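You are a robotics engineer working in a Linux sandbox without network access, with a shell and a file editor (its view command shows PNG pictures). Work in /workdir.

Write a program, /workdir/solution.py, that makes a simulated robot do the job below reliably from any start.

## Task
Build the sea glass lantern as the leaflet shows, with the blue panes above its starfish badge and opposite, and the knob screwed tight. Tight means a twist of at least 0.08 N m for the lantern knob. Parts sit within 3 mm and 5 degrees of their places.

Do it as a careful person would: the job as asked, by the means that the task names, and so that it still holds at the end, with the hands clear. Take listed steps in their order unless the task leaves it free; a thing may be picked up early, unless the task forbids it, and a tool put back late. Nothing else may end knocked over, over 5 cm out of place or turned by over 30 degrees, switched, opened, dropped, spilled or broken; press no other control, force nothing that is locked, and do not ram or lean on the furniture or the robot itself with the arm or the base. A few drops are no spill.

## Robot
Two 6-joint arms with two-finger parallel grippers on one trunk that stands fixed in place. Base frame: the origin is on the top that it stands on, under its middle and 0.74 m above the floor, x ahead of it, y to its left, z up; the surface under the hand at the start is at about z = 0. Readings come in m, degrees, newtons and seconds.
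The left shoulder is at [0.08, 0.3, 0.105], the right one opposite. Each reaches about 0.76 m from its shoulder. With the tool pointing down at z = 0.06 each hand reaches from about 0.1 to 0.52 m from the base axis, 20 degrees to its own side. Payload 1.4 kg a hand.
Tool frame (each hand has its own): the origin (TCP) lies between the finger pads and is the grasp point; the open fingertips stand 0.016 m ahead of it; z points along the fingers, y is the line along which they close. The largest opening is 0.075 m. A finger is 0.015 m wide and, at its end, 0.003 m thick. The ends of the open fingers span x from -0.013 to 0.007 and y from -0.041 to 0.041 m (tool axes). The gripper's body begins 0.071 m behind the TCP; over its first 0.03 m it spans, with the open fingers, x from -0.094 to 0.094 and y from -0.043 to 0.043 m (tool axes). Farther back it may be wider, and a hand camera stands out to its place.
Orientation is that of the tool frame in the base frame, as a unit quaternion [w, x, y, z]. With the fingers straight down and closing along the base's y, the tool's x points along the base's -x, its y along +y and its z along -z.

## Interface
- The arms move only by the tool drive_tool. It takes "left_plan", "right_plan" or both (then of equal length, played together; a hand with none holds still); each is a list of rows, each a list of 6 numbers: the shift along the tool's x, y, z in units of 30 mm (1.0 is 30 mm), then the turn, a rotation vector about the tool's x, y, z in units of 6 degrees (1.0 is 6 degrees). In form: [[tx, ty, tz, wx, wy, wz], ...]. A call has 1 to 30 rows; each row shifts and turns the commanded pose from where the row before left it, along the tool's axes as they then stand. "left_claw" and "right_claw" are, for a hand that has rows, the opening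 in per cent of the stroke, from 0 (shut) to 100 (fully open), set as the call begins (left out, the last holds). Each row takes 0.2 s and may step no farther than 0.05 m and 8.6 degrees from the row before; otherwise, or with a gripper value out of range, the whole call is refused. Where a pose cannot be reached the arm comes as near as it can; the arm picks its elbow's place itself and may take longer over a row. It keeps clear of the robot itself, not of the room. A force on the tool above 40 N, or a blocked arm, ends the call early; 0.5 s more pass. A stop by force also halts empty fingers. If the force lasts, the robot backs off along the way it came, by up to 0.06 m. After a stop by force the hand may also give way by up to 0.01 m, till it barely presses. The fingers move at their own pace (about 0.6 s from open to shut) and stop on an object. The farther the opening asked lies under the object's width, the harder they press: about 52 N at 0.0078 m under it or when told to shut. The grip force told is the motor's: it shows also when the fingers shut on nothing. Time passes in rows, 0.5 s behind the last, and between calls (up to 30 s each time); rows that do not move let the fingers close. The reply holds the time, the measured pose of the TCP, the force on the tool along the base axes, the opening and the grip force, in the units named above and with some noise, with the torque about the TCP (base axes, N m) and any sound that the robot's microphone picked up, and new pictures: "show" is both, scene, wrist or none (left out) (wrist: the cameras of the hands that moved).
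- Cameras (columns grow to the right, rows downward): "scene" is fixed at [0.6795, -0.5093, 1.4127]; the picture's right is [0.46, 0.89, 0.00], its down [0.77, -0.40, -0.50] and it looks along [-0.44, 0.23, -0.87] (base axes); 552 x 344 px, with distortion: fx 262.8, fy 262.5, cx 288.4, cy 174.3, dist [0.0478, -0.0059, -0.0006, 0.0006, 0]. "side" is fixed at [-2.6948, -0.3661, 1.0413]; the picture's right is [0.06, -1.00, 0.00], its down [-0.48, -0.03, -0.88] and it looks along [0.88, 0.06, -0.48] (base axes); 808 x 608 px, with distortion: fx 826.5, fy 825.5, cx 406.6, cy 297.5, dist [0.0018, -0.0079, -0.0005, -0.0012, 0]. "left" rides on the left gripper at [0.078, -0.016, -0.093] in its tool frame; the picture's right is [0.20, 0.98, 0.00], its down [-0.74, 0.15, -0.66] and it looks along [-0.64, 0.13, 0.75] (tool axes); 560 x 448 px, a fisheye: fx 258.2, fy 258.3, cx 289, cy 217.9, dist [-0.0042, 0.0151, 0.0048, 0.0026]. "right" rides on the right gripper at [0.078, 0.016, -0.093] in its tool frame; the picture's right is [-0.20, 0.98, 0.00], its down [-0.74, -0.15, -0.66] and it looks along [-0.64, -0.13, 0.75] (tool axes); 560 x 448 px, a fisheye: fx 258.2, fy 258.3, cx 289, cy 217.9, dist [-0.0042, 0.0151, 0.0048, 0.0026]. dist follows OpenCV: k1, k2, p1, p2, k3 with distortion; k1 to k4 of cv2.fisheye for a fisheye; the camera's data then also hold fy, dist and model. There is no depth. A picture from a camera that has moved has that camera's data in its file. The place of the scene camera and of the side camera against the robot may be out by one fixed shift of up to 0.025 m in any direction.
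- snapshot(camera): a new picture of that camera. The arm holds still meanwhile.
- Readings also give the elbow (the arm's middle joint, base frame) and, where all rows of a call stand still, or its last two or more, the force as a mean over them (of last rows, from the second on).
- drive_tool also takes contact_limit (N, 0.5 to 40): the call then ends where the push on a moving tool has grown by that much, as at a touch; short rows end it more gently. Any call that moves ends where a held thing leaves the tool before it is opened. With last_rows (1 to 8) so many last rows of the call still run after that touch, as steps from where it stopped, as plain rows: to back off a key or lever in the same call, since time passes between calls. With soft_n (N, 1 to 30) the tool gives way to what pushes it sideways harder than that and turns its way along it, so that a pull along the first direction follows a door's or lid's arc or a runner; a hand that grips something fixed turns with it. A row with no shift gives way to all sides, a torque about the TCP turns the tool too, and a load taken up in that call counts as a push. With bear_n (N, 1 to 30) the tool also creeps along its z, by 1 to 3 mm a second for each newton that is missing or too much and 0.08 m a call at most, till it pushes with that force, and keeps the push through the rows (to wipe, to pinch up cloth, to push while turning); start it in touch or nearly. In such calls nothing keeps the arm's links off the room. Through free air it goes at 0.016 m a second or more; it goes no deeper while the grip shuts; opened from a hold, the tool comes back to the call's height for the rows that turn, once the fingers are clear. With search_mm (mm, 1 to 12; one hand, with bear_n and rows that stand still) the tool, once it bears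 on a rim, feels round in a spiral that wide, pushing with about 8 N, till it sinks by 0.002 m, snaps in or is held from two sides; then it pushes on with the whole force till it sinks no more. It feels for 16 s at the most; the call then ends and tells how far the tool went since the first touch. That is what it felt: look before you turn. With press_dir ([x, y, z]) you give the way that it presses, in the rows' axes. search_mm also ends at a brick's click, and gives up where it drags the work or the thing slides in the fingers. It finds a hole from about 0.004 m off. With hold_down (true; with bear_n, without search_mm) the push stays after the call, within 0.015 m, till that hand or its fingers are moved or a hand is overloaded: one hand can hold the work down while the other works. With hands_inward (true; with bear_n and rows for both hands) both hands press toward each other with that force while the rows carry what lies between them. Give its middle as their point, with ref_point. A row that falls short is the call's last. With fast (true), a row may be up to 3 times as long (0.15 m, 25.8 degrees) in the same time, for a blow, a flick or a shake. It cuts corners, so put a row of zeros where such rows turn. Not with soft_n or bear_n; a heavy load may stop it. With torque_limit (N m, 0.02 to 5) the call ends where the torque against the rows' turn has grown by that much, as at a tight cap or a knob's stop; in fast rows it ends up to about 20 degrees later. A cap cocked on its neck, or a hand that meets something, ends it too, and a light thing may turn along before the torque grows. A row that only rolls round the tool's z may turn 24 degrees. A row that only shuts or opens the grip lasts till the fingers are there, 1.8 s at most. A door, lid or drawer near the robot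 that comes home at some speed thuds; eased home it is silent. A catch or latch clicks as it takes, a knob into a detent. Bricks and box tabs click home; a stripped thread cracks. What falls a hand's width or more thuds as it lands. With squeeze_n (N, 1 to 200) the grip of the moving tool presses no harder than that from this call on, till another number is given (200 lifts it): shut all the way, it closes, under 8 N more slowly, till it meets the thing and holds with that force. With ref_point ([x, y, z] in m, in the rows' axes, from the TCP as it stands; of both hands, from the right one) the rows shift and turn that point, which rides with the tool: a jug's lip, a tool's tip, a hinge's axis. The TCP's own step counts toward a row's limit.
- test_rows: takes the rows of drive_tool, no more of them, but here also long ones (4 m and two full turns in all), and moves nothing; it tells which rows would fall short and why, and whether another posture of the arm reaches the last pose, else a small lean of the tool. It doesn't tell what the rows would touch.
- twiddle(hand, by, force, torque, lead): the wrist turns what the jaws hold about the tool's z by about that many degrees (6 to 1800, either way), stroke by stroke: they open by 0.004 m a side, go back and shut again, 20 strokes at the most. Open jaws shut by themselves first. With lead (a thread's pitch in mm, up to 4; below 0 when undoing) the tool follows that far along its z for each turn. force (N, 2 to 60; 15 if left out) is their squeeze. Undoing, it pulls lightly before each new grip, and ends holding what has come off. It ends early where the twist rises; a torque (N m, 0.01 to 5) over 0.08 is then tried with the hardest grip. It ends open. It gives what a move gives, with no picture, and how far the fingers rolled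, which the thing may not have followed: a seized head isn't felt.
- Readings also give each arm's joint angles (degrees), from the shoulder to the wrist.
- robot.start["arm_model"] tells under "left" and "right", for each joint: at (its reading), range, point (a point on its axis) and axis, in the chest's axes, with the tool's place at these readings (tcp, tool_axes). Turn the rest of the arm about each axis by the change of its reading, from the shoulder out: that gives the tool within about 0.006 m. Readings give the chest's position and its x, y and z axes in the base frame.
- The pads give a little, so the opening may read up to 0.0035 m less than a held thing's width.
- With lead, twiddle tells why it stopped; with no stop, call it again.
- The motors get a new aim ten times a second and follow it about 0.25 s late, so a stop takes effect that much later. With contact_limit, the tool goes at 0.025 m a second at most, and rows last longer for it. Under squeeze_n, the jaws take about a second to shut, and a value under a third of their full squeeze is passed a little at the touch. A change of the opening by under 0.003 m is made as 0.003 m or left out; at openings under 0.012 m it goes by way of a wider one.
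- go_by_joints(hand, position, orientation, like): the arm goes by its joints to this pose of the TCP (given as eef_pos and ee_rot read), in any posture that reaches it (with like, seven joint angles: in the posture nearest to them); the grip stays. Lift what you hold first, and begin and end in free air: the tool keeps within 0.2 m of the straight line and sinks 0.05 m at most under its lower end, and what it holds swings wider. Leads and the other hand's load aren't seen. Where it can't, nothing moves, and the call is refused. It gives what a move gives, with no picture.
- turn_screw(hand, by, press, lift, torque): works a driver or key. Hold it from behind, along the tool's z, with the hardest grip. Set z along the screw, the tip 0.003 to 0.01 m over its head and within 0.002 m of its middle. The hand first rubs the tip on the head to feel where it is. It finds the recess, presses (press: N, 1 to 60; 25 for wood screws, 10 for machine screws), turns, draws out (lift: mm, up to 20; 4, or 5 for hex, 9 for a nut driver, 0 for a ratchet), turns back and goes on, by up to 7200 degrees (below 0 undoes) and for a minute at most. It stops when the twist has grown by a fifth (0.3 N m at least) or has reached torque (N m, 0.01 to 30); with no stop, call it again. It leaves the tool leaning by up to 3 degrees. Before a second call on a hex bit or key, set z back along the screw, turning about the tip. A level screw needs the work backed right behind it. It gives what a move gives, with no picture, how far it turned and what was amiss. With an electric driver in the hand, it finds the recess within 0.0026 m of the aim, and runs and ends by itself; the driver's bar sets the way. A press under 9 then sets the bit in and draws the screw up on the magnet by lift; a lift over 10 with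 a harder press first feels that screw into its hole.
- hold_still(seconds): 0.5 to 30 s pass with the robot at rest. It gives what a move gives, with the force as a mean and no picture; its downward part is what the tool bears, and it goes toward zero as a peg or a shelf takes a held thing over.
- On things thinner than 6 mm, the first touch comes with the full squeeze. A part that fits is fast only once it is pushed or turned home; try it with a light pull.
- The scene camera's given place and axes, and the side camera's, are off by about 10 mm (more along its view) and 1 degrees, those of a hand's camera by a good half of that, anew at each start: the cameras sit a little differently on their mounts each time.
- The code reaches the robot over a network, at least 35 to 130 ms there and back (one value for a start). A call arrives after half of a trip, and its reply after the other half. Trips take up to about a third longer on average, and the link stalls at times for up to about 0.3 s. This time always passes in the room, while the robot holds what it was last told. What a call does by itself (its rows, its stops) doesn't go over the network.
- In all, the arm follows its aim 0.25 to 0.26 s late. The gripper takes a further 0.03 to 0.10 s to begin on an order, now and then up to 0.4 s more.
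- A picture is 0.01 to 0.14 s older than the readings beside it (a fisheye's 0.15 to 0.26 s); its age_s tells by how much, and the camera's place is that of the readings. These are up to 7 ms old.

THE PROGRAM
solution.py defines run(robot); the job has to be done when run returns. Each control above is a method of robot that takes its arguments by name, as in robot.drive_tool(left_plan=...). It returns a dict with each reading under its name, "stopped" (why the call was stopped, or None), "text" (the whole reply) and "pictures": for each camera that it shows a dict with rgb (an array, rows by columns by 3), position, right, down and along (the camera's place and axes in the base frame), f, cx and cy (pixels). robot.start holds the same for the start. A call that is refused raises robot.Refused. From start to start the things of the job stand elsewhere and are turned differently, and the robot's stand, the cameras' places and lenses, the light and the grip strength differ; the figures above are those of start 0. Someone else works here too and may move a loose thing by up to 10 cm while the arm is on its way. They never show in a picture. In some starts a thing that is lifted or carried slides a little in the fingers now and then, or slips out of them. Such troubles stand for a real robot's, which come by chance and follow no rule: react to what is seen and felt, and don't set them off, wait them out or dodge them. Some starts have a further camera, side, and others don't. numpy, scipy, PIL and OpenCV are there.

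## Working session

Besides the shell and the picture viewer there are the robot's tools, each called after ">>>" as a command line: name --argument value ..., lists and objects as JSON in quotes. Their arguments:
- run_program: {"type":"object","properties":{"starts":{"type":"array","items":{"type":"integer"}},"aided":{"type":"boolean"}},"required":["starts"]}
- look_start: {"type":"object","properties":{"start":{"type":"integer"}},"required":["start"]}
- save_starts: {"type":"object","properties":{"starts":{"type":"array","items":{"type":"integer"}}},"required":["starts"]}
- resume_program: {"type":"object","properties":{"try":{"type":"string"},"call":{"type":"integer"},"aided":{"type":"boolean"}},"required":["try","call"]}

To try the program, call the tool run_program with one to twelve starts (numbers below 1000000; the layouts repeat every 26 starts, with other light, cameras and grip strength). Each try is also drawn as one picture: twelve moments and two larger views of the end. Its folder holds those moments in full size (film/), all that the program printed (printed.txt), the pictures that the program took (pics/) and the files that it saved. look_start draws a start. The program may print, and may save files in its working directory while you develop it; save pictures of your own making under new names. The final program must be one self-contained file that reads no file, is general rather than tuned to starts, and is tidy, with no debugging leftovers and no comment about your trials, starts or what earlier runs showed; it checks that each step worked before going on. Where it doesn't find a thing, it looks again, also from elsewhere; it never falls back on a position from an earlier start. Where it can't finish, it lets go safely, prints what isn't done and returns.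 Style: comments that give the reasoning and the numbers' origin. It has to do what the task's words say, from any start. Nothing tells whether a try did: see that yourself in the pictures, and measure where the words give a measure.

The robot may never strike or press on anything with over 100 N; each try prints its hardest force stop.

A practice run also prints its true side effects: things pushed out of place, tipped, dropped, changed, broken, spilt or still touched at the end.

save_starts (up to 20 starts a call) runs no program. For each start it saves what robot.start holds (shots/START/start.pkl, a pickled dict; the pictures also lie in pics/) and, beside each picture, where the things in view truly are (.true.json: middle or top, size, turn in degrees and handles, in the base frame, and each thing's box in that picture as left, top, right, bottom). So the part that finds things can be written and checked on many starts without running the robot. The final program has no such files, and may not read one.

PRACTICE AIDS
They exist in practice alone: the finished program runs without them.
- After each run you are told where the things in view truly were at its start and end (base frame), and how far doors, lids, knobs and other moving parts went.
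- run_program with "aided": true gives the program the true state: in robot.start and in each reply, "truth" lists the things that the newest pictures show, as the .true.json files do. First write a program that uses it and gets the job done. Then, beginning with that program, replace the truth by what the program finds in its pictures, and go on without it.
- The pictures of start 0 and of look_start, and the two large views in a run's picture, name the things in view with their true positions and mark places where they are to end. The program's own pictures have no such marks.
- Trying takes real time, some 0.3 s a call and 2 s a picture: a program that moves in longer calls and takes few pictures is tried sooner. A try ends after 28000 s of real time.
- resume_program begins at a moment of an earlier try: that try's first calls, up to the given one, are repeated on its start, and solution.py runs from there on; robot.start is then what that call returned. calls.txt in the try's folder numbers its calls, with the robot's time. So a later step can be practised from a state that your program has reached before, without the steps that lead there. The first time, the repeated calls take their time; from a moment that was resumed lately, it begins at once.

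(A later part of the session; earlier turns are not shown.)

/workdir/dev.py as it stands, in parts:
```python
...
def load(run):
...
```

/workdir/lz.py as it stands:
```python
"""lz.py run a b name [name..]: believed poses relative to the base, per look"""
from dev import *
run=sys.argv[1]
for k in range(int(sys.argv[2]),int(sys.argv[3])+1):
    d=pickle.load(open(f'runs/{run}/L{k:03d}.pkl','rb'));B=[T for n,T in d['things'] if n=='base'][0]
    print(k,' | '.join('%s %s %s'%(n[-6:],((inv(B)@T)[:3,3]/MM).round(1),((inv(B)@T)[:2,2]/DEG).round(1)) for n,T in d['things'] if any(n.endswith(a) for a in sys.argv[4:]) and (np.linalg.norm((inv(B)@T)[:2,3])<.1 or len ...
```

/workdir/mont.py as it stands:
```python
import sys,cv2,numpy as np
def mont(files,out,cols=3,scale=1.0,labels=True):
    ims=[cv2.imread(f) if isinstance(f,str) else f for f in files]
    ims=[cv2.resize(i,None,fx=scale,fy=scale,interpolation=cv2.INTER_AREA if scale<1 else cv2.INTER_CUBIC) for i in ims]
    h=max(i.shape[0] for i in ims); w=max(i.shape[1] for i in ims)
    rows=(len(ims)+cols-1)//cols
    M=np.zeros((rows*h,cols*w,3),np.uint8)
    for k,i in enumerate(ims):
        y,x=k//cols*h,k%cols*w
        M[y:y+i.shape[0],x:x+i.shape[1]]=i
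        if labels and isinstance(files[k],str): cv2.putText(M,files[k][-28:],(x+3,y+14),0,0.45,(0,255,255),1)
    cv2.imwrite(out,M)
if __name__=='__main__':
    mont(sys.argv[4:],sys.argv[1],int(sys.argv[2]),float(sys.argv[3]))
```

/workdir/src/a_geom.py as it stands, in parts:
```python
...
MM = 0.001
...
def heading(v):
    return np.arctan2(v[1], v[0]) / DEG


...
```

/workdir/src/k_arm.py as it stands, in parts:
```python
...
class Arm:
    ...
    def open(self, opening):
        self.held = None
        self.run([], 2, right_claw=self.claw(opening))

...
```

```bash
cd /workdir && awk '/===== top frame/{f=1} /===== roof/{f=0} f' runs/024_start108/log.txt | grep -E "ST (hover|nudge [48]|down|arr)|TRIAL|TROUB|choose|  L" | sed 's/ sd .*//; s/  */ /g; s/leafl[^rfbp]*//; s/board[^rfbp]*//g;s/candl.*//; s/^ST//' | cut -c1-95 | paste - - - - - | cut -c1-230; python lz.py 024_start108 96 106 base | head -0;  python - <<'E'
from dev import *
for k in range(92,112):
    d=pickle.load(open(f'runs/024_start108/L{k:03d}.pkl','rb'))
    T=[T for n,T in d['things'] if n=='base'][0];print(k,(T[:3,3]/MM).round(1)[:2],round(heading(T[:3,0]),1),end=' | ')
E
```

```text
choose top frame cost 4.0 tilt -20 height 21 goal 1 [ 0. -0. 1. 0.39 -0.25 0.13]	 L86 frame 0.94 	 L87 frame 0.98(1.1) 	 L88 frame 1.00(1.1) 	 L89 base 0.81(2.3) roof 0.95(2.7) frame 0.92 pane 0.45 post 0.64(3.7) holde 0.48 
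 arrive [ 0.9 -0.1 27.8] [ 3.5 -0.6 3.4]	TRIAL [0. 0.]	 L90 base 0.85 roof 0.85(1.2) frame 0.91 post 0.42 holde 0.53 	 hover [ 0.6 0.7 17.4] [ 1.7 -0.2 0.3]	 nudge 8 [ 1.2 -0.6 9.7] [-0.4 -0.4 0.4]
 nudge 4 [ 3.9 -1.1 8.9] [-1.5 -1.5 0.6]	TRIAL [0. 0.]	 L91 base 0.88 roof 0.95 frame 0.93 post 0.47 holde 0.52 	 hover [-1.1 0.9 15.6] [1.1 0.1 0.2]	 nudge 8 [ 0.6 -1.1 9.6] [-0.2 0.1 0. ]
 nudge 4 [ 4.5 -2.2 8.8] [-1.4 -1.3 0.2]	TRIAL [1.75 0. ]	 L92 base 0.83 roof 0.91 frame 0.91 post 0.46 holde 0.42 	 hover [ 0.3 0.4 16.5] [1.3 0.2 0.2]	 nudge 8 [ 2.4 -0.8 9.3] [ 0. 0.2 -0. ]
 nudge 4 [5.1 0.2 8.3] [-0.4 -0.9 -0. ]	TRIAL [-1.75 0. ]	 L93 base 0.85 roof 0.94(2.1) frame 0.92 post 0.57(1.2) holde 0.48 	 hover [-1.1 -0.8 15.7] [1. 0. 1.]	 nudge 8 [-0.8 -0.3 9.4] [-0.3 -0. 1.1]
 nudge 4 [ 1.9 -1.3 8.8] [-1.5 -1.2 1.4]	TRIAL [0. 1.75]	 L94 base 0.79 roof 0.95(2.3) frame 0.92 post 0.65 holde 0.51 	 hover [-1.7 3.1 16.1] [1.4 0.3 0.7]	 nudge 8 [1.3 1.5 9.6] [0. 0.5 0.1]
 nudge 4 [3. 1.9 9. ] [-0.8 -0.7 0.5]	TRIAL [ 0. -1.75]	 L95 base 0.82 roof 0.90 frame 0.93 post 0.63 holde 0.50 	 hover [-0.6 -2.1 16.4] [ 1.3 1. -0.1]	 nudge 8 [ 0.2 -3. 10. ] [-0.2 1. -0.1]
 nudge 4 [ 3.4 -1.1 8.9] [-0.6 0. -0.2]	TRIAL [1.75 1.75]	 L96 base 0.86 roof 0.89(2.2) frame 0.90 post 0.42 holde 0.66 	 hover [ 1. 0.3 15.2] [ 1.1 0.2 -0.2]	 nudge 8 [2.8 0.2 9.3] [-0.2 0.1 -0.4]
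 nudge 4 [4.8 1.7 9. ] [-1. -1.1 -0.1]	TRIAL [-1.75 -1.75]	 L97 base 0.83 roof 0.90 frame 0.90 post 0.71 holde 0.39 	 hover [-2. -0.8 15.7] [ 1.4 1.5 -0.2]	 nudge 8 [-0.3 -1.1 10.1] [-0.2 1.2 -0.2]
 nudge 4 [ 3.4 -1.8 8.9] [-0.8 -0.3 -0.1]	TRIAL [ 1.75 -1.75]	 L98 base 0.80 roof 0.88 frame 0.92 post 0.71 holde 0.49 	 hover [ 0.3 -1.5 15.9] [1.5 0.4 0. ]	 nudge 8 [ 4.2 -1.2 9.5] [-0.1 0.1 -0.5]
 nudge 4 [ 4.8 -0.9 8.6] [-0.6 -1.1 -0. ]	TRIAL [-1.75 1.75]	 L99 base 0.82 roof 0.93 frame 0.93 post 0.57 holde 0.57 	 hover [-2.7 0.6 15.7] [1.2 1.3 0.3]	 nudge 8 [0.8 0.8 9.9] [-0.2 0.9 0.1]
 nudge 4 [2.2 3. 8.9] [-0.9 -0.3 0.5]	TROUBLE the top frame does not go in	 L100 base 0.41(1.2) roof 0.87 frame 0.92 pane 1.00 pane 0.99 pane 0.57 post 0.95(1.8) post 0.7	 L101 base 0.81 frame 0.84 pane 0.88(2.4) post 0.87 post 0.
 arrive [-0.1 1.6 28.5] [ 3.9 -0.5 0.3]	TRIAL [0. 0.]	 L103 base 0.67 roof 0.89 frame 0.93 b 1.00	 hover [ 0.4 -0. 16.4] [ 1.5 -0.3 -0.2]	 nudge 8 [-0.1 -0.8 7.6] [-0.2 0.1 -0. ]
 nudge 4 [0.2 0.7 4.6] [-0.7 0.3 -0.1]	 L104 base 0.68(1.4) roof 0.94(1.8) frame 1.00 post 0.65 holde 0.67 	 down -1 [ 1.4 -0.2 1.1] [-0.1 -0.3 -0.2]	 L105 base 0.81 roof 0.94(1.1) frame 0.94(1.1) post 0.32 holde 0.74 	
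92 [ 386.3 -250.1] -49.0 | 93 [ 385.9 -250.1] -49.9 | 94 [ 386.2 -250.7] -50.3 | 95 [ 386.5 -250.5] -49.9 | 96 [ 386.8 -250.6] -50.0 | 97 [ 386.2 -250.5] -49.7 | 98 [ 386.2 -250.7] -49.7 | 99 [ 386.6 -250.5] -50.1 | 100 [ 388.5 -251.2] -46.3 | 101 [ 388.5 -251.8] -46.2 | 102 [ 388.5 -251.8] -46.1 | 103 [ 388.5 -251.7] -46.1 | 104 [ 387.9 -251.7] -46.1 | 105 [ 388.3 -252. ] -46.2 | 106 [ 388.2 -252.3] -45.6 | 107 [ 388.2 -252.5] -45.7 | 108 [ 388.3 -252.4] -45.8 | 109 [ 388.3 -252.5] -45.8 | 110 [ 388.3 -252.5] -45.8 | 111 [ 388.2 -252.3] -45.8 | Exception ignored on flushing sys.stdout:
BrokenPipeError: [Errno 32] Broken pipe
```

```bash
cd /workdir && wc -l src/* && cat src/o_job.py
```

```text
    93 src/a_geom.py
   171 src/b_shape.py
    89 src/c_view.py
   187 src/d_parts.py
    90 src/e_belief.py
   130 src/f_chain.py
   108 src/g_fit.py
   173 src/h_search.py
   249 src/i_world.py
   202 src/j_plan.py
   174 src/k_arm.py
   160 src/l_kit.py
   121 src/m_grip.py
   193 src/n_move.py
   327 src/o_job.py
    79 src/z_debug.py
  2546 total


# ----------------------------------------------------------------------------------------------
# The job, in the leaflet's order.
# ----------------------------------------------------------------------------------------------

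DETOUR = 25         # what it costs to lay a part down and grip it anew
TRIES = 8           # for each step
TWIST = 0.11        # N m: the 0.08 asked for, and the noise of the torque reading


class Job:
    def __init__(self, robot):
        self.world = World(robot.start)
        self.planner = Planner(self.world, robot.start)
        self.arm = Arm(robot, self.world, self.planner)
        self.mover = Mover(self.world, self.arm)
        self.kit = None
        self.random = np.random.default_rng(0)
        self.todo = []

    # Choosing grips, and places to lay a part down.

    def free_spots(self, thing):
        """The two roomiest level places within easy reach, between the arm's foot and the kit."""
        world, foot = self.world, self.world.chain.points[0]
        x, y = np.meshgrid(*[np.arange(-0.4, 0.4, 0.015)] * 2)
        spots = np.c_[x.ravel(), y.ravel(), 0 * x.ravel()] + foot * (1, 1, 0)
        known = ConvexHull(np.vstack([foot] + [apply(top.pose(), top.shape.corners)
                                               for top, _, _ in world.floors])[:, :2]).equations
        spots = spots[(spots[:, :2] @ known[:, :2].T + known[:, 2]).max(1) < -20 * MM]
        spots[:, 2] = world.floor(spots)
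        radius = thing.shape.radius
        steps = np.ptp([world.floor(spots + (radius + 10 * MM) * rot(EZ * a * DEG)[:, 0])
                        for a in range(0, 360, 30)] + [spots[:, 2]], axis=0)
        spots = spots[(steps == 0) & (spots[:, 2] <= BOARD * MM)]
        room = np.min([shape.distance(apply(inv(T), spots + (0, 0, 0.06)))
                       for shape, T in self.planner.fixed], 0) - 0.04
        for other in set(world.things) - {thing}:
            points = apply(other.pose(), other.shape.cloud)
            points = thin(points[points[:, 2] > (BOARD + 4) * MM, :2], 10 * MM)
            room = np.minimum(room, np.linalg.norm(spots[:, None, :2] - points, axis=2).min(1))
        reach = np.linalg.norm((spots - foot)[:, :2], axis=1)
        worth = np.minimum(room - radius, 0.07) - 0.4 * np.abs(reach - 0.29)
        worth[room < radius + 15 * MM] = -np.inf
        chosen = []
        while len(chosen) < 2 and np.isfinite(worth).any():
            chosen.append(spots[worth.argmax()])
            worth[np.linalg.norm(spots - chosen[-1], axis=1) < 0.08] = -np.inf
        return chosen

    def rests(self, thing, handling):
        """Where a part can be laid down: in its empty racks, or on free spots."""
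        rests = []
        if handling in (POST, PANE):
            name, seats, depth = ("post", POST_SEATS, 16) if handling is POST else ("pane", PANE_SEATS, 14)
            rests = [Seat(self.kit.racks[name], local, depth) for local in seats]
            others = [other for other in self.world.things if other is not thing and other.shape.loose]
            rests = [rest for rest in rests
                     if all(np.linalg.norm(rest.miss(other)) > 25 * MM for other in others)]
        if handling is not PANE:
            shape = thing.shape
            poses = [shape.resting(yaw, tilt) for tilt in shape.tilts[handling is POST:2]
                     for yaw in range(0, 360 if tilt else max(shape.period, 1), 30)]
            rests += [Seat(None, shift(*spot) @ T) for spot in self.free_spots(thing) for T in poses]
        return rests

    def choose(self, thing, handling, seat, whim):
        """The grip to take, and where to go with it: to the seat, or to a rest from which there
        is a grip for the seat. `whim` mixes the costs up, so that a failure is not repeated."""
        planner, grips = self.planner, handling.grips
        if not thing.shape.period:      # a round part's y axis is taken level
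            thing.turn(spin(heading(thing.pose()[2, :2])))
        start = rate_grips(planner, thing, thing.pose(), handling, grips, handling.lift)[0]
        end = np.where(handling.final, rate_seat(planner, thing, seat, handling, grips)[0].min(0), np.inf)
        costs = handling.costs + whim * self.random.random(len(grips))
        stops, goals, turns = [start.min(0), end], [None, seat], turns_of(thing.shape)
        for _ in range(40):
            stops[0] = start.min(0)
            if len(goals) == 2 and (stops[0] + end + costs).min() > DETOUR:
                goals += self.rests(thing, handling)
                stops += [rate_seat(planner, thing, rest, handling, grips)[0].min(0) for rest in goals[2:]]
            legs = np.array(stops)[:, None] + stops + costs
            length, after = dijkstra(legs.min(2) + DETOUR, indices=1, return_predecessors=True)
            if not np.isfinite(length[0]):
                break
            k = legs[0, after[0]].argmin()
            turn = start[:, k].argmin()
            if self.mover.aside(thing.pose() @ turns[turn] @ grips[k], handling.open)[2] > 1 * MM:
                debug("choose", thing.name, "cost %.1f" % (length[0] - DETOUR), "tilt %.0f" % (angle_between(grips[k][:3, 2], -EZ) * np.sign(grips[k][0, 2])), "height %.0f" % (grips[k][2, 3] / MM), "goal", after[0], goals[after[0]].pose()[:3, 2:].T.ravel().round(2))
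                thing.turn(turns[turn])
                return grips[k], goals[after[0]]
            start[turn, k] = np.inf
        raise Trouble(f"the hand finds no way to take the {thing.name} to its place")

    def park(self, thing, handling):
        """Lays the held part down where that is easiest."""
        hold = self.mover.hold(thing)[None]
        rests = self.rests(thing, handling)
        costs = [rate_seat(self.planner, thing, rest, handling, hold, 1)[0].min() for rest in rests]
        for k in np.argsort(costs)[:3]:
            with suppress(Trouble):
                self.mover.put(thing, handling, rests[k])
            if not self.arm.held:
                return
        raise Trouble(f"no place to lay the {thing.name} down")

    # Fitting one part.

    def seated(self, thing, seat):
        """Whether the last picture shows the part in its seat, well within the limits."""
        return thing in self.world.things and not self.arm.held \
            and thing.fit.seen > 8 and thing.fit.match > 0.7 \
            and np.linalg.norm(seat.miss(thing)) < 2.8 * MM and seat.skew(thing) < 4

    def release(self, handling):
        self.arm.open(max(handling.open, self.arm.opening))
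        with suppress(Trouble):
            self.mover.withdraw()

    def recover(self, thing, handling, seat, regrip):
        """Looks for where things are now. A part that is still held gets one more try as it is."""
        arm, kit = self.arm, self.kit
        if not arm.held:
            self.release(handling)
        kit.refind(kit.base)
        if arm.held and regrip:
            self.park(thing, handling)
        if not arm.held:
            if thing.parent in kit.racks.values():
                kit.refind(thing.parent)
            kit.refind(thing, [seat.pose()])

    def bring(self, thing, handling, seat, whim):
        """Takes a part to its seat, laying it down on the way as often as its grips need."""
        for _ in range(4):
            goal = seat
            if not self.arm.held:
                hold, goal = self.choose(thing, handling, seat, whim)
                self.mover.pick(thing, handling, hold, 0.6 if whim else 0.75)
            self.mover.put(thing, handling, goal, self.catches if goal.frame is self.kit.roof else None)
            if goal is seat:
                break
            self.kit.refind(thing)
        if not self.seated(thing, seat):
            self.kit.inspect(thing)
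        if not self.seated(thing, seat):
            raise Trouble("it does not sit in its place")

    def fit(self, thing, handling, seat):
        debug("=====", thing.name)
        for count in range(TRIES):
            try:
                if count:
                    self.recover(thing, handling, seat, count % 2 == 0)
                elif thing.shape.radius < SMALL:
                    self.kit.refind(thing)      # how a small part lies shows only from near by
                if not self.seated(thing, seat):
                    self.bring(thing, handling, seat, 2 * count)
                thing.hand_over(seat.frame)
                return
            except Trouble as trouble:
                debug("TROUBLE", trouble)
                reason = trouble
        raise Trouble(f"{thing.name}: {reason}")

    # The knob.

    def knob_height(self):
        """Looks, and tells how far the knob is over the roof's cap."""
        knob, roof = self.kit.knob, self.kit.roof
        roof.loosen(slack(roof, (1, 1, 0.3), (0.3, 0.3, 1)))        # its play in the frame
        self.world.jostle(roof)
        self.arm.look(roof)
        return (inv(roof.pose()) @ knob.pose())[2, 3] - CAP * MM

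    def catches(self, knob, seat, offset, _):
        """Sets the knob on the stud. If the thread has caught, a light pull lifts the roof too."""
        mover, roof = self.mover, self.kit.roof
        mover.nudge_to(knob, seat, np.r_[offset, -0.5 * MM])
        debug("landed", self.knob_height() / MM)
        resting, before = roof.local, seat.pose(z=-0.5 * MM)
        mover.nudge_to(knob, seat, np.r_[offset, 6 * MM])
        roof.loosen(slack(roof, (0.5, 0.5, 3), 1.5))
        height = self.knob_height()
        debug("pulled", height / MM, "roof", (roof.local[2, 3] - resting[2, 3]) / MM)
        roof.put(self.kit.base, resting, slack(roof, 0.5, 0.3))
        if height > 10 * MM:
            return False
        self.arm.nudge(knob.pose()[:3, 3], (before - knob.pose())[:3, 3])
        return True

    def sweep(self):
        """The grip and the headings for a stroke round the knob, of up to 105 degrees. The less the
        hand leans, the less the soft wrist has to bear."""
        knob, planner = self.kit.knob, self.planner
        headings, strokes = np.arange(180, -180, -5), []
        for tilt in (30, 35, 40, 45):
            hands = np.array([shift(*knob.pose()[:3, 3]) @ spin(a) @ grip(tilt, 9) for a in headings])
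            q, reached = planner.solve(hands, leeway=-1)
            reached &= planner.clearance(q, 45 * MM, planner.obstacles([knob])) > 2 * MM
            for first, last in np.flatnonzero(np.diff(np.r_[0, reached, 0])).reshape(-1, 2):
                count = min(last - first, 22)
                strokes.append((count - 0.4 * tilt, tilt, headings[(first + last - count) // 2:][:count]))
        _, tilt, headings = max(strokes, key=lambda stroke: stroke[0], default=(0, 0, []))
        if len(headings) < 7:
            raise Trouble("the arm has no room to turn the knob")
        debug("sweep", headings[0], headings[-1], tilt)
        return grip(tilt, 9), headings

    def screw(self):
        """The hand cannot stand upright over the lantern, so it swings round the knob, leaning,
        stroke by stroke. The thread has 6 turns of 1 mm. Once the knob is tight the pads slip on
        it, at 0.007 N m for each newton of squeeze, which spares the thread."""
        arm, mover, kit, knob = self.arm, self.mover, self.kit, self.kit.knob
        hold, headings = self.sweep()
        middle = len(headings) // 2

        def hands():
            axis = apply(kit.roof.pose(), knob.local[2, 3] * EZ)
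            return np.array([shift(*axis) @ spin(a) @ hold for a in headings])

        def route():
            return self.planner.solve(hands())[0]

        knob.turn(spin(headings[middle] - heading(knob.pose()[:3, 0])))
        mover.reach(knob, KNOB, hold)
        arm.follow(route()[middle::-1], rest=2, touching=True)
        free, tight, turned = [], 0, 0
        while tight < 2:
            if turned > 10 * 360:
                raise Trouble("the knob does not come tight")
            mover.centre(hands()[0])
            mover.clasp(knob, KNOB, 30 if turned < 7.5 * 360 else 45)
            # A push of 1.5 N keeps the roof down.
            arm.follow([q + arm.strain(q, -1.5 * EZ) for q in route()[1:]], rest=2, touching=True)
            turned += headings[0] - headings[-1]
            # The reading holds the joints' friction too, which the free strokes have shown.
            torque = arm.reply["right_torque"][2]
            arm.follow(route()[-2::-1], rest=2, touching=True, wait=2, right_claw=arm.claw(42 * MM))
            arm.anchor()
            knob.loosen(slack(knob, 0.5, 0.5))
            height = self.knob_height()
            debug("stroke", turned, "torque", torque, "height %.1f" % (height / MM), "match %.2f" % knob.fit.match)
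            if free and height < 3.2 * MM and torque - np.median(free) > TWIST:
                tight += 1
            else:
                free, tight = free + [torque], 0
        arm.follow(route()[1:middle], touching=True)

    def tighten(self):
        for count in range(3):
            try:
                if count:
                    self.release(KNOB)
                    self.kit.refind(self.kit.base)
                self.screw()
                return self.release(KNOB)
            except Trouble as trouble:
                debug("TROUBLE", trouble)
                reason = trouble
        self.release(KNOB)
        raise reason

    # The whole.

    def steps(self):
        """Each part with its handling and its seat. Far ones go in before near ones, which would
        be in the arm's way. The heights are those measured on the built lantern."""
        kit, base, foot = self.kit, self.kit.base, self.world.chain.points[0]

        def outward(items):
            return sorted(items, key=lambda item: np.linalg.norm((item.pose()[:3, 3] - foot)[:2]))

        steps = [(kit.holder, HOLDER, Seat(base, shift(z=DECK * MM), entry=6)),
                 (kit.candle, CANDLE, Seat(kit.holder, shift(z=3 * MM), entry=19))]
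        sockets = [Seat(base, shift(x * PITCH * MM, y * PITCH * MM, 14.6 * MM), entry=17.4)
                   for x, y in CORNERS]
        steps += [(post, POST, seat) for post, seat in zip(outward(kit.posts), outward(sockets))][::-1]
        # A pane has to pass between the posts' pins before it meets their grooves.
        for colour, turns in (("blue", (0, 180)), ("green", (90, 270))):
            slots = [Seat(base, spin(turn) @ shift(0, -PITCH * MM, DECK * MM), entry=95, clear=105, drop=50)
                     for turn in turns]
            panes = [pane for pane in kit.panes if colour in pane.name]
            steps += [(pane, PANE, seat) for pane, seat in zip(outward(panes), outward(slots)[::-1])]
        return steps + [(kit.frame, FRAME, Seat(base, shift(z=127 * MM), entry=10)),
                        (kit.roof, ROOF, Seat(base, shift(z=129 * MM), entry=8)),
                        (kit.knob, KNOB, Seat(kit.roof, shift(z=(CAP + 7.5) * MM), entry=2.5))]

    def build(self):
        if not self.kit:
            self.kit = Kit(self.world, self.arm)
            self.todo = self.steps()
        while self.todo:
            self.fit(*self.todo[0])
            self.todo.pop(0)
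            debug_save(self, str(13 - len(self.todo)))
        self.tighten()

    def leave(self):
        """Lays down what is still held, and takes the hand well clear of the lantern."""
        arm, thing = self.arm, self.arm.held
        if thing:
            handling = self.todo[0][1]
            with suppress(Trouble):
                self.park(thing, handling)
            if arm.held:        # then straight down, till it bears on something
                height = apply(thing.pose(), thing.shape.corners)[:, 2].min()
                with suppress(Trouble):
                    arm.slide(shift(z=-height) @ self.world.tool.pose(), 5 * MM, contact_limit=8)
                thing.hand_over(None)
                self.release(handling)
        if self.kit:
            self.kit.survey(SURVEY[:1])


def run(robot):
    job = Job(robot)
    try:
        job.build()
        debug("DONE")
    except Trouble as trouble:
        debug("GAVE UP", trouble)
        left = [f"fit the {thing.name}" for thing, _, _ in job.todo] if job.kit else ["fit all parts"]
        print(f"Stopped: {trouble}. Not done:", ", ".join(left + ["tighten the knob"]))
    with suppress(Trouble):
        job.leave()
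```

```bash
cd /workdir && cat src/n_move.py src/i_world.py
```

```text
# ----------------------------------------------------------------------------------------------
# Picking up and putting in. Nothing is forced: the soft wrist would let a pushed part turn in the
# pads, so each part is lined up by sight, and its progress downward tells whether it goes in.
# ----------------------------------------------------------------------------------------------

# Where a part is tried if it does not go in, in steps of 2.5 times its play.
PROBES = np.array([(0, 0), (0, 0), (1, 0), (-1, 0), (0, 1), (0, -1), (1, 1), (-1, -1), (1, -1), (-1, 1)])


class Mover:
    def __init__(self, world, arm):
        self.world, self.arm, self.planner = world, arm, arm.planner

    def aside(self, hand, opening):
        """The roomiest straight way for the open hand, from this pose out into free air: poses
        7.5 mm apart, the last one's joint angles, and the least room on the way."""
        planner, best, choice = self.planner, -np.inf, None
        obstacles = planner.obstacles()
        back, distances = -hand[:3, 2], 7.5 * MM * np.arange(1, 15)
        for k, way in enumerate((back, unit(back + EZ), EZ, unit(back + unit(back * (1, 1, 0))))):
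            poses = np.array([shift(*way * distance) @ hand for distance in distances])
            q, reached = planner.solve(poses)
            room = np.where(reached, planner.clearance(q, opening, obstacles), -1)
            least = np.minimum.accumulate(room)
            worth = np.minimum(least, 5 * MM) + 0.3 * np.minimum(room, 20 * MM) \
                - 0.02 * np.abs(distances - 45 * MM) - 0.2 * MM * k
            end = 3 + worth[3:].argmax()
            if worth[end] > best:
                best, choice = worth[end], (poses[:end + 1], q[end], least[end])
        return choice

    def confirm(self, thing, least):
        self.arm.look(thing)
        if thing.fit.seen > 8 and thing.fit.match < least:
            raise Trouble(f"the {thing.name} is not where it was")

    def centre(self, hand):
        """Makes up for what friction has left of a move to this pose of the hand."""
        pads = apply(self.world.tool.pose(), 6 * MM * EZ)
        miss = apply(hand, 6 * MM * EZ) - pads
        debug("grip miss", miss / MM)
        if np.linalg.norm(miss) > 8 * MM:
            raise Trouble("something is in the hand's way")
        if np.abs(miss).max() > 1.5 * MM:
            self.arm.nudge(pads, miss, rest=1)

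    def reach(self, thing, handling, hold, least=0.75):
        """Brings the open fingers round a thing, with two looks on the way."""
        arm = self.arm
        arm.travel(self.aside(thing.pose() @ hold, handling.open)[1], handling.open, rest=3, show="wrist")
        self.confirm(thing, least)
        way, _, room = self.aside(thing.pose() @ hold, handling.open)
        if room < 0:
            raise Trouble(f"no room for the fingers at the {thing.name}")
        arm.slide(way[2], rest=3, show="wrist")
        self.confirm(thing, least)
        arm.slide(thing.pose() @ hold, 6 * MM, rest=2)
        self.centre(thing.pose() @ hold)

    def clasp(self, thing, handling, squeeze):
        self.arm.shut(squeeze)
        # The pads give, so the opening reads up to 3.5 mm under the width.
        if not max(handling.width - 5 * MM, handling.width / 2) < self.arm.opening < handling.width + 3 * MM:
            raise Trouble(f"the fingers did not close on the {thing.name}")

    def pick(self, thing, handling, hold, least):
        arm, world = self.arm, self.world
        self.reach(thing, handling, hold, least)
        self.clasp(thing, handling, handling.squeeze)
        world.jostle(thing.parent)
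        thing.hand_over(world.hand)
        arm.held, arm.grasp = thing, arm.opening
        thing.loosen(in_pads(thing, (0.7, 2, 0.7), (2, 1, 2)))
        try:
            arm.slide(shift(z=handling.lift) @ world.tool.pose(), 6 * MM, rest=3, show="wrist", touching=True)
        except Trouble:     # it may still be in its rack, which must not be dragged along
            arm.held = None
            thing.hand_over(None)
            raise
        arm.look()
        debug("in hand", to_twist(hold @ thing.local) / np.repeat([MM, DEG], 3), "opening", arm.opening)

    def hold(self, thing):
        """The hand in the axes of the thing that it holds."""
        return inv(self.world.hand.local @ thing.local)

    def over(self, thing, seat, offset, height):
        """The joint angles that hold the thing this far above where it is clear of its seat. The
        wrist stands as it must at the entry, so only the large joints are left to move."""
        hold = self.hold(thing)
        q, reached = self.planner.solve((seat.pose(*offset, seat.entry) @ hold)[None], leeway=2)
        if not reached[0]:
            raise Trouble(f"the arm cannot hold the {thing.name} over its place")
        return self.planner.raised(q[0], inv(hold)[:3, 3], seat.clear - seat.entry + height)

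    def arrive(self, thing, handling, seat):
        """Carries the thing to above its seat, and returns the height at which to let go. The arm
        ends a long move up to 8 mm off. A slide in the fingers calls for a new plan."""
        for _ in range(3):
            cost, let_go = rate_seat(self.planner, thing, seat, handling, self.hold(thing)[None], 2)
            if not np.isfinite(cost.min()):
                raise Trouble(f"the {thing.name} cannot be put in as it is held")
            seat.local, hold = seat.local @ turns_of(thing.shape)[cost.argmin()], self.hold(thing)
            self.arm.travel(self.over(thing, seat, (0, 0), 20 * MM), rest=3, show="wrist")
            self.arm.look(*[seat.frame] * bool(seat.frame))
            debug_miss("arrive", thing, seat)
            if np.abs(to_twist(inv(hold) @ self.hold(thing)) / np.repeat([MM, DEG], 3)).max() < 4:
                break
        group = [] if seat.frame is None else [seat.frame, *self.world.riders(seat.frame)]
        seen = np.array([member.fit.seen for member in group])
        if seen.sum() > 20 and seen @ [member.fit.match for member in group] < 0.55 * seen.sum():
            raise Trouble(f"the {seat.frame.name} is not where it was")
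        return let_go[cost.argmin(), 0]

    def nudge_to(self, thing, seat, spot):
        """Nudges the held thing toward a spot above its seat; returns what is left."""
        foot = thing.pose()[:3, 3]
        self.arm.nudge(foot, seat.pose(*spot)[:3, 3] - foot)
        debug_miss("nudge %.0f" % (spot[2] / MM), thing, seat)
        return seat.miss(thing) - spot

    def line_up(self, thing, handling, seat, offset):
        """Brings the held thing to 2 mm over the entry; False if something is in its way."""
        self.arm.follow([self.over(thing, seat, offset, 7 * MM)], 4 * MM, rest=3, show="wrist",
                        touching=True)
        self.arm.look()
        debug_miss("hover", thing, seat)
        for height in sorted({seat.clear, seat.entry}, reverse=True):
            for count in range(4):
                miss = self.nudge_to(thing, seat, np.r_[offset, height + 2 * MM])
                if np.abs(miss[:2]).max() < handling.play and miss[2] < 1.2 * MM:
                    break
                if count and miss[2] > 2.5 * MM:
                    return False
        return True

    def lower(self, thing, seat, offset, let_go):
        """Lowers the lined-up thing to the height at which to let go; False if it sticks."""
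        for depth in (2 * MM, 6 * MM):
            if depth < seat.entry + 1 * MM:
                if self.nudge_to(thing, seat, np.r_[offset, seat.entry - depth])[2] > 3 * MM:
                    return False
        # A long way has a check half way down. At the end the thing is aimed 1 mm too deep.
        way = seat.entry - let_go
        for height in [seat.entry - 25 * MM] * int(way > 40 * MM) + [let_go - 1 * MM]:
            self.arm.slide(seat.pose(z=height) @ self.hold(thing), 4 * MM, rest=3, show="wrist",
                           touching=True)
            self.world.jostle(seat.frame)
            self.arm.look()
            debug_miss("down %.0f" % (height / MM), thing, seat)
            miss = seat.miss(thing)
            if miss[2] - height > np.clip(way / 2, 4 * MM, 10 * MM) + 1 * MM \
                    or seat.entry and (np.hypot(*miss[:2]) > 5 * MM or seat.skew(thing) > 5):
                return False
        return True

    def draw_out(self, thing, seat):
        self.world.jostle(seat.frame)
        if seat.miss(thing)[2] < seat.clear - 8 * MM:
            self.arm.slide(seat.pose(z=seat.clear + 2 * MM) @ self.hold(thing), 5 * MM, touching=True)

    def put(self, thing, handling, seat, goes_in=None):
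        """Puts the held thing into its seat, and draws the hand back."""
        let_go = self.arrive(thing, handling, seat)
        try:
            for offset in 2.5 * handling.play * PROBES:
                debug("TRIAL", offset / MM)
                if self.line_up(thing, handling, seat, offset) \
                        and (goes_in or self.lower)(thing, seat, offset, let_go):
                    break
                self.draw_out(thing, seat)
            else:
                raise Trouble(f"the {thing.name} does not go in")
        except Trouble:
            if self.arm.held:
                self.draw_out(thing, seat)
                self.arm.follow([self.over(thing, seat, (0, 0), 15 * MM)], 4 * MM, touching=True)
            raise
        self.arm.open(handling.open)
        if seat.entry:
            thing.put(seat.frame, seat.local, slack(thing, 0.8, 0.8))
        else:
            thing.hand_over(seat.frame)
            thing.loosen(slack(thing, 2, 2))
        self.withdraw()
        self.world.jostle(seat.frame)
        self.arm.look(thing)
        debug_miss("left", thing, seat)

    def withdraw(self):
        self.arm.slide(self.aside(self.world.tool.pose(), self.arm.opening)[0][-1], rest=3, show="wrist")


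# ----------------------------------------------------------------------------------------------
# The world as the right hand's camera shows it. The fixed cameras are too far off to help: a
# pixel of theirs is 3 to 5 mm, and the fits have 0.2 mm of play.
# ----------------------------------------------------------------------------------------------

def camera_pose(data):
    axes = np.transpose([data["right"], data["down"], data["along"]])
    return pose(data["position"], Rotation.from_matrix(axes).as_matrix())


def slack(thing, shift_mm, turn_deg):
    """The covariance of a shift, and of a turn about the thing's middle."""
    A = adjoint(shift(*thing.shape.middle))
    return A @ spread(shift_mm, turn_deg) @ A.T


def sliding(thing, shift_mm, turn_deg):
    """The same for a thing that stays flat on the table."""
    return slack(thing, np.array([shift_mm, shift_mm, 0]), np.array([0, 0, turn_deg]))


def in_pads(thing, shift_mm, turn_deg):
    """The covariance of a held thing's shift and turn, given in the hand's axes at the pads."""
    A = adjoint(inv(thing.local) @ shift(z=6 * MM))
    return A @ spread(shift_mm, turn_deg) @ A.T


class Shot:
    """A picture, with the joint angles and the hand's shape that go with it."""

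    def __init__(self, picture, q, hand):
        self.picture, self.q, self.hand = picture, q, hand


class World:
    def __init__(self, start):
        self.belief = Belief()
        self.chain = Chain(start, "right")
        self.tool = Tool(self.belief, self.chain, self.chain.read(start))
        data = start["pictures"]["right"]
        mount = inv(reading_pose(start, "right")) @ camera_pose(data)
        self.camera = Thing(self.belief, "camera", None, self.tool, mount,
                            spread(np.array([3.5, 5, 5]), 0.45))
        self.hand = Thing(self.belief, "hand", None, self.tool, cov=spread(0.1, 0.3))
        self.things = []
        self.floors = []                # (thing, half sizes, height) of tops that things stand on
        self.white = (1.03, 1.0, 0.92)  # warm room light, till the base's top tells better
        self.note(start)
        # The fingers show in every picture, and tell how the camera sits on its mount.
        self.track(self.hand, self.shot(start))

    def note(self, reply):
        self.tool.stand_at(self.chain.read(reply))
        self.hand.shape = hand_shape(round(reply["right_grip_width"] / MM, 1))

    def shot(self, reply):
        return Shot(Picture(reply["pictures"]["right"]), self.tool.q, self.hand.shape)

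    def add(self, name, shape, *where):
        self.things.append(Thing(self.belief, name, shape, *where))
        return self.things[-1]

    def riders(self, thing):
        return [other for other in self.things
                if other.parent is thing or (other.parent and other.parent.parent is thing)]

    def jostle(self, thing):
        """The base and the boards slide under a push of a few newtons on what they carry."""
        while thing is not None and thing.shape.loose:
            thing = thing.parent
        if thing is not None:
            thing.loosen(sliding(thing, 0.8, 0.6))

    def lose(self, thing):
        """Takes a thing off the map till it is found again."""
        thing.hand_over(None)
        if thing in self.things:
            self.things.remove(thing)

    # Following things that are known.

    def standing(self, back, shot, but):
        """The shapes that may hide the things in `but`, with their poses in the camera's axes."""
        hand = inv(self.camera.local) @ self.hand.local
        return [(shot.hand, hand)] * (self.hand not in but) + [
            (thing.shape, hand @ thing.local if thing.parent is self.hand else back @ thing.pose())
            for thing in self.things if thing not in but]

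    def track(self, thing, shot, budged=None):
        """Learns from the thing's edges in a picture. It is also tried that the thing has budged,
        by about this covariance or far more; that is believed only if it fits clearly better."""
        T, H = self.belief.relation(self.camera, thing)
        cov = H @ self.belief.cov @ H.T
        others = self.standing(inv(self.camera.pose()), shot, [thing])
        fit, leeway = Fit(shot.picture, thing.shape, T, cov, others), 0
        for scale in (1, 6) if budged is not None and fit.seen > 8 else ():
            wide = Fit(shot.picture, thing.shape, T, cov + scale * budged, others)
            debug_wide(thing, fit, wide, scale)
            if wide.match > max(0.7, fit.match) and wide.score > 1.05 * fit.score + 4:
                fit, leeway = wide, scale * budged
            if fit.match > 0.75:
                break
        thing.loosen(leeway)
        if fit.seen > 8 and fit.match > 0.55:
            fit.teach(self.belief, H)
        thing.fit = fit

    def observe(self, shot, doubted=()):
        """Follows all things, the best known first, as they pin down the camera for the rest.
        A held thing can only slide along the pads, and turn between them."""
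        def doubt(thing):
            H = self.belief.relation(self.camera, thing)[1]
            return thing in last, np.trace((H @ self.belief.cov @ H.T)[3:, 3:]) * thing.shape.rough

        last = [member for thing in doubted for member in (thing, *self.riders(thing))]
        for thing in sorted(self.things, key=doubt):
            budged = None
            if thing.parent is self.hand:
                budged = in_pads(thing, (3, 0.1, 3), (0.2, 5, 0.2))
            elif thing in doubted:
                budged = slack(thing, 4, 5) if thing.shape.loose else sliding(thing, 4, 3)
            self.track(thing, shot, budged)

    def replay(self, things, shots):
        """Follows these things through earlier pictures."""
        now = self.tool.q
        for shot in shots:
            self.tool.stand_at(shot.q)
            for thing in things:
                self.track(thing, shot)
        self.tool.stand_at(now)

    # Finding things.

    def floor(self, points):
        """The height of the table, board or base under each point."""
        height = np.zeros(len(points))
        for thing, half, top in self.floors:
            inside = (np.abs(apply(inv(thing.pose()), points)[:, :2]) < half).all(1)
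            height[inside] = top
        return height

    def view(self, shot, sought):
        flat = [thing for thing, _, top in self.floors if top <= BOARD * MM]
        tool = self.tool.pose_at(shot.q)
        covers = [(thing.shape, tool @ thing.local if thing.parent is self.hand else thing.pose())
                  for thing in self.things if thing not in sought + flat]
        return View(shot.picture, tool @ self.camera.local, self.white, covers + [(shot.hand, tool)])

    def leaning(self, shape, T, sought):
        """Whether a thing at this pose lies across a step or against another thing."""
        corners = apply(T, shape.corners)
        around = np.vstack([corners + 3 * MM * np.array([x, y, 0]) for x, y in CORNERS])
        if not shape.loose:
            return False
        return np.ptp(self.floor(around)) > 0 or any(
            thing.shape.distance(apply(inv(thing.pose()), corners + (0, 0, 2 * MM))).min() < 0
            for thing in self.things if thing not in sought and thing.shape.loose)

    def doubt(self, shape, T, sought, shift_mm):
        """The covariance of a pose that a search has given."""
        A = adjoint(inv(T) @ shift(*apply(T, shape.middle)))
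        turn = np.clip(0.25 / shape.radius, 2, 10)
        tilt = turn if self.leaning(shape, T, sought) else 2
        return A @ spread(shift_mm, np.array([tilt, tilt, turn])) @ A.T

    def seek(self, shape, shots, sought=(), near=None, guesses=(), least=0.55):
        """The pose at which the pictures show the shape, anywhere within the arm's reach or near
        a point, and the pictures in the order of how well they show it; None if they don't.
        `sought` are the known things that the shape stands for."""
        sought = list(sought)
        views, step = [self.view(shot, sought) for shot in shots], grid_step(shape)
        if near is None:
            x, y = np.meshgrid(np.arange(-0.1, 0.72, step), np.arange(-0.5, 0.6, step))
        else:
            x, y = np.meshgrid(*[np.arange(-0.13, 0.13, step)] * 2)
        places = np.c_[x.ravel(), y.ravel(), 0 * x.ravel()]
        places[:, :2] += (self.chain.points[0] if near is None else near)[:2]
        places[:, 2] = self.floor(places)

        def aslant(poses):
            return [min(20, 0.7 / shape.radius) if self.leaning(shape, T, sought) else 1.5
                    for T in poses]

        best, found = 0.0, None
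        for seed, score in search(views, shape, places.reshape(*x.shape, 3), aslant, guesses):
            cov = self.doubt(shape, seed, sought, 3 + shape.radius / (40 * MM))
            fits = [Fit(shot.picture, shape, view.back @ seed, cov,
                        self.standing(view.back, shot, sought)) for shot, view in zip(shots, views)]
            seen = np.array([fit.seen / np.linalg.norm(fit.pose[:3, 3]) for fit in fits]) + 1e-9
            match = seen @ [fit.match for fit in fits] / seen.sum()
            # Some 40 per cent of the edge points find a step by chance.
            worth = score * match * sum(max(fit.score - 0.6 * fit.seen, 0) for fit in fits) ** 0.5
            debug("  seed", seed[:3, 3].round(3), "tilt %.0f colour %.2f match %.2f worth %.2f" % (angle_between(seed[:3, 2], EZ), score, match, worth))
            if match > least and worth > max(best, 1.0):
                order = np.argsort(-seen * [fit.match for fit in fits])
                best, found = worth, (seed, [shots[k] for k in order])
        return found

    def settle(self, thing):
        """A thing that lies wholly on one top, nearly as it would rest there, does rest there."""
        T, shape = thing.pose(), thing.shape
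        tilt = angle_between(T[:3, 2], EZ)
        rest = min(shape.tilts, key=lambda rest: abs(rest - tilt))
        if abs(tilt - rest) > 12 or self.leaning(shape, T, [thing]):
            return
        middle = apply(T, shape.middle)
        turn = spin(rest - tilt, unit(np.cross(EZ, T[:3, 2])))
        level = shift(*middle) @ turn @ shift(*-middle) @ T
        level[2, 3] -= apply(level, shape.corners)[:, 2].min()
        level[2, 3] += self.floor(middle[None])[0] if shape.loose else 0
        if abs(level[2, 3] - T[2, 3]) < 8 * MM + 0.2 * shape.radius:
            A = adjoint(inv(level) @ shift(*apply(level, shape.middle)))
            if rest % 180:      # on its side it may still roll, and its shape is known less well
                cov = A @ spread(np.array([500, 500, 0.6]), np.array([2, 2, 200])) @ A.T \
                    + spread(0, np.array([0, 0, 200 * (shape.period == 0)]))
            else:
                cov = A @ spread(np.array([500, 500, 0.2]), np.array([0.1, 0.1, 200])) @ A.T
            thing.confine(None, level, cov)

    def place(self, thing, found, riders=()):
        """Puts a thing where it was found, and refines that with the pictures that show it."""
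        T, shots = found
        if thing not in self.things:
            self.things.append(thing)
        thing.put(None, T, self.doubt(thing.shape, T, [thing], 4 + thing.shape.radius / (8 * MM)))
        self.replay([thing, *riders], shots[:1])
        if not thing.shape.loose:
            self.settle(thing)
        self.replay([thing, *riders], shots[1:])

    def samples(self, thing, points, normal, shots):
        """The pixels at points of one of the thing's faces, in the pictures that show that face,
        and how well they agree with each colour."""
        rgb, colours = [], []
        for shot in shots:
            view = self.view(shot, [thing])
            T = view.back @ thing.pose()
            X = apply(T, points)
            seen = -unit(X) @ T[:3, :3] @ normal > 0.2
            for shape, place in self.standing(view.back, shot, [thing]):
                seen &= ~shape.hides(inv(place)[:3, 3], apply(inv(place), X), 2 * MM)
            pixels = shot.picture.project(X[seen])
            pixels = pixels[shot.picture.at(shot.picture.valid, pixels) > 0]
            rgb.append(shot.picture.at(shot.picture.rgb, pixels))
            colours.append(shot.picture.at(view.colours, pixels))
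        return np.vstack(rgb), dict(zip(COLOURS, np.vstack(colours).T))
```

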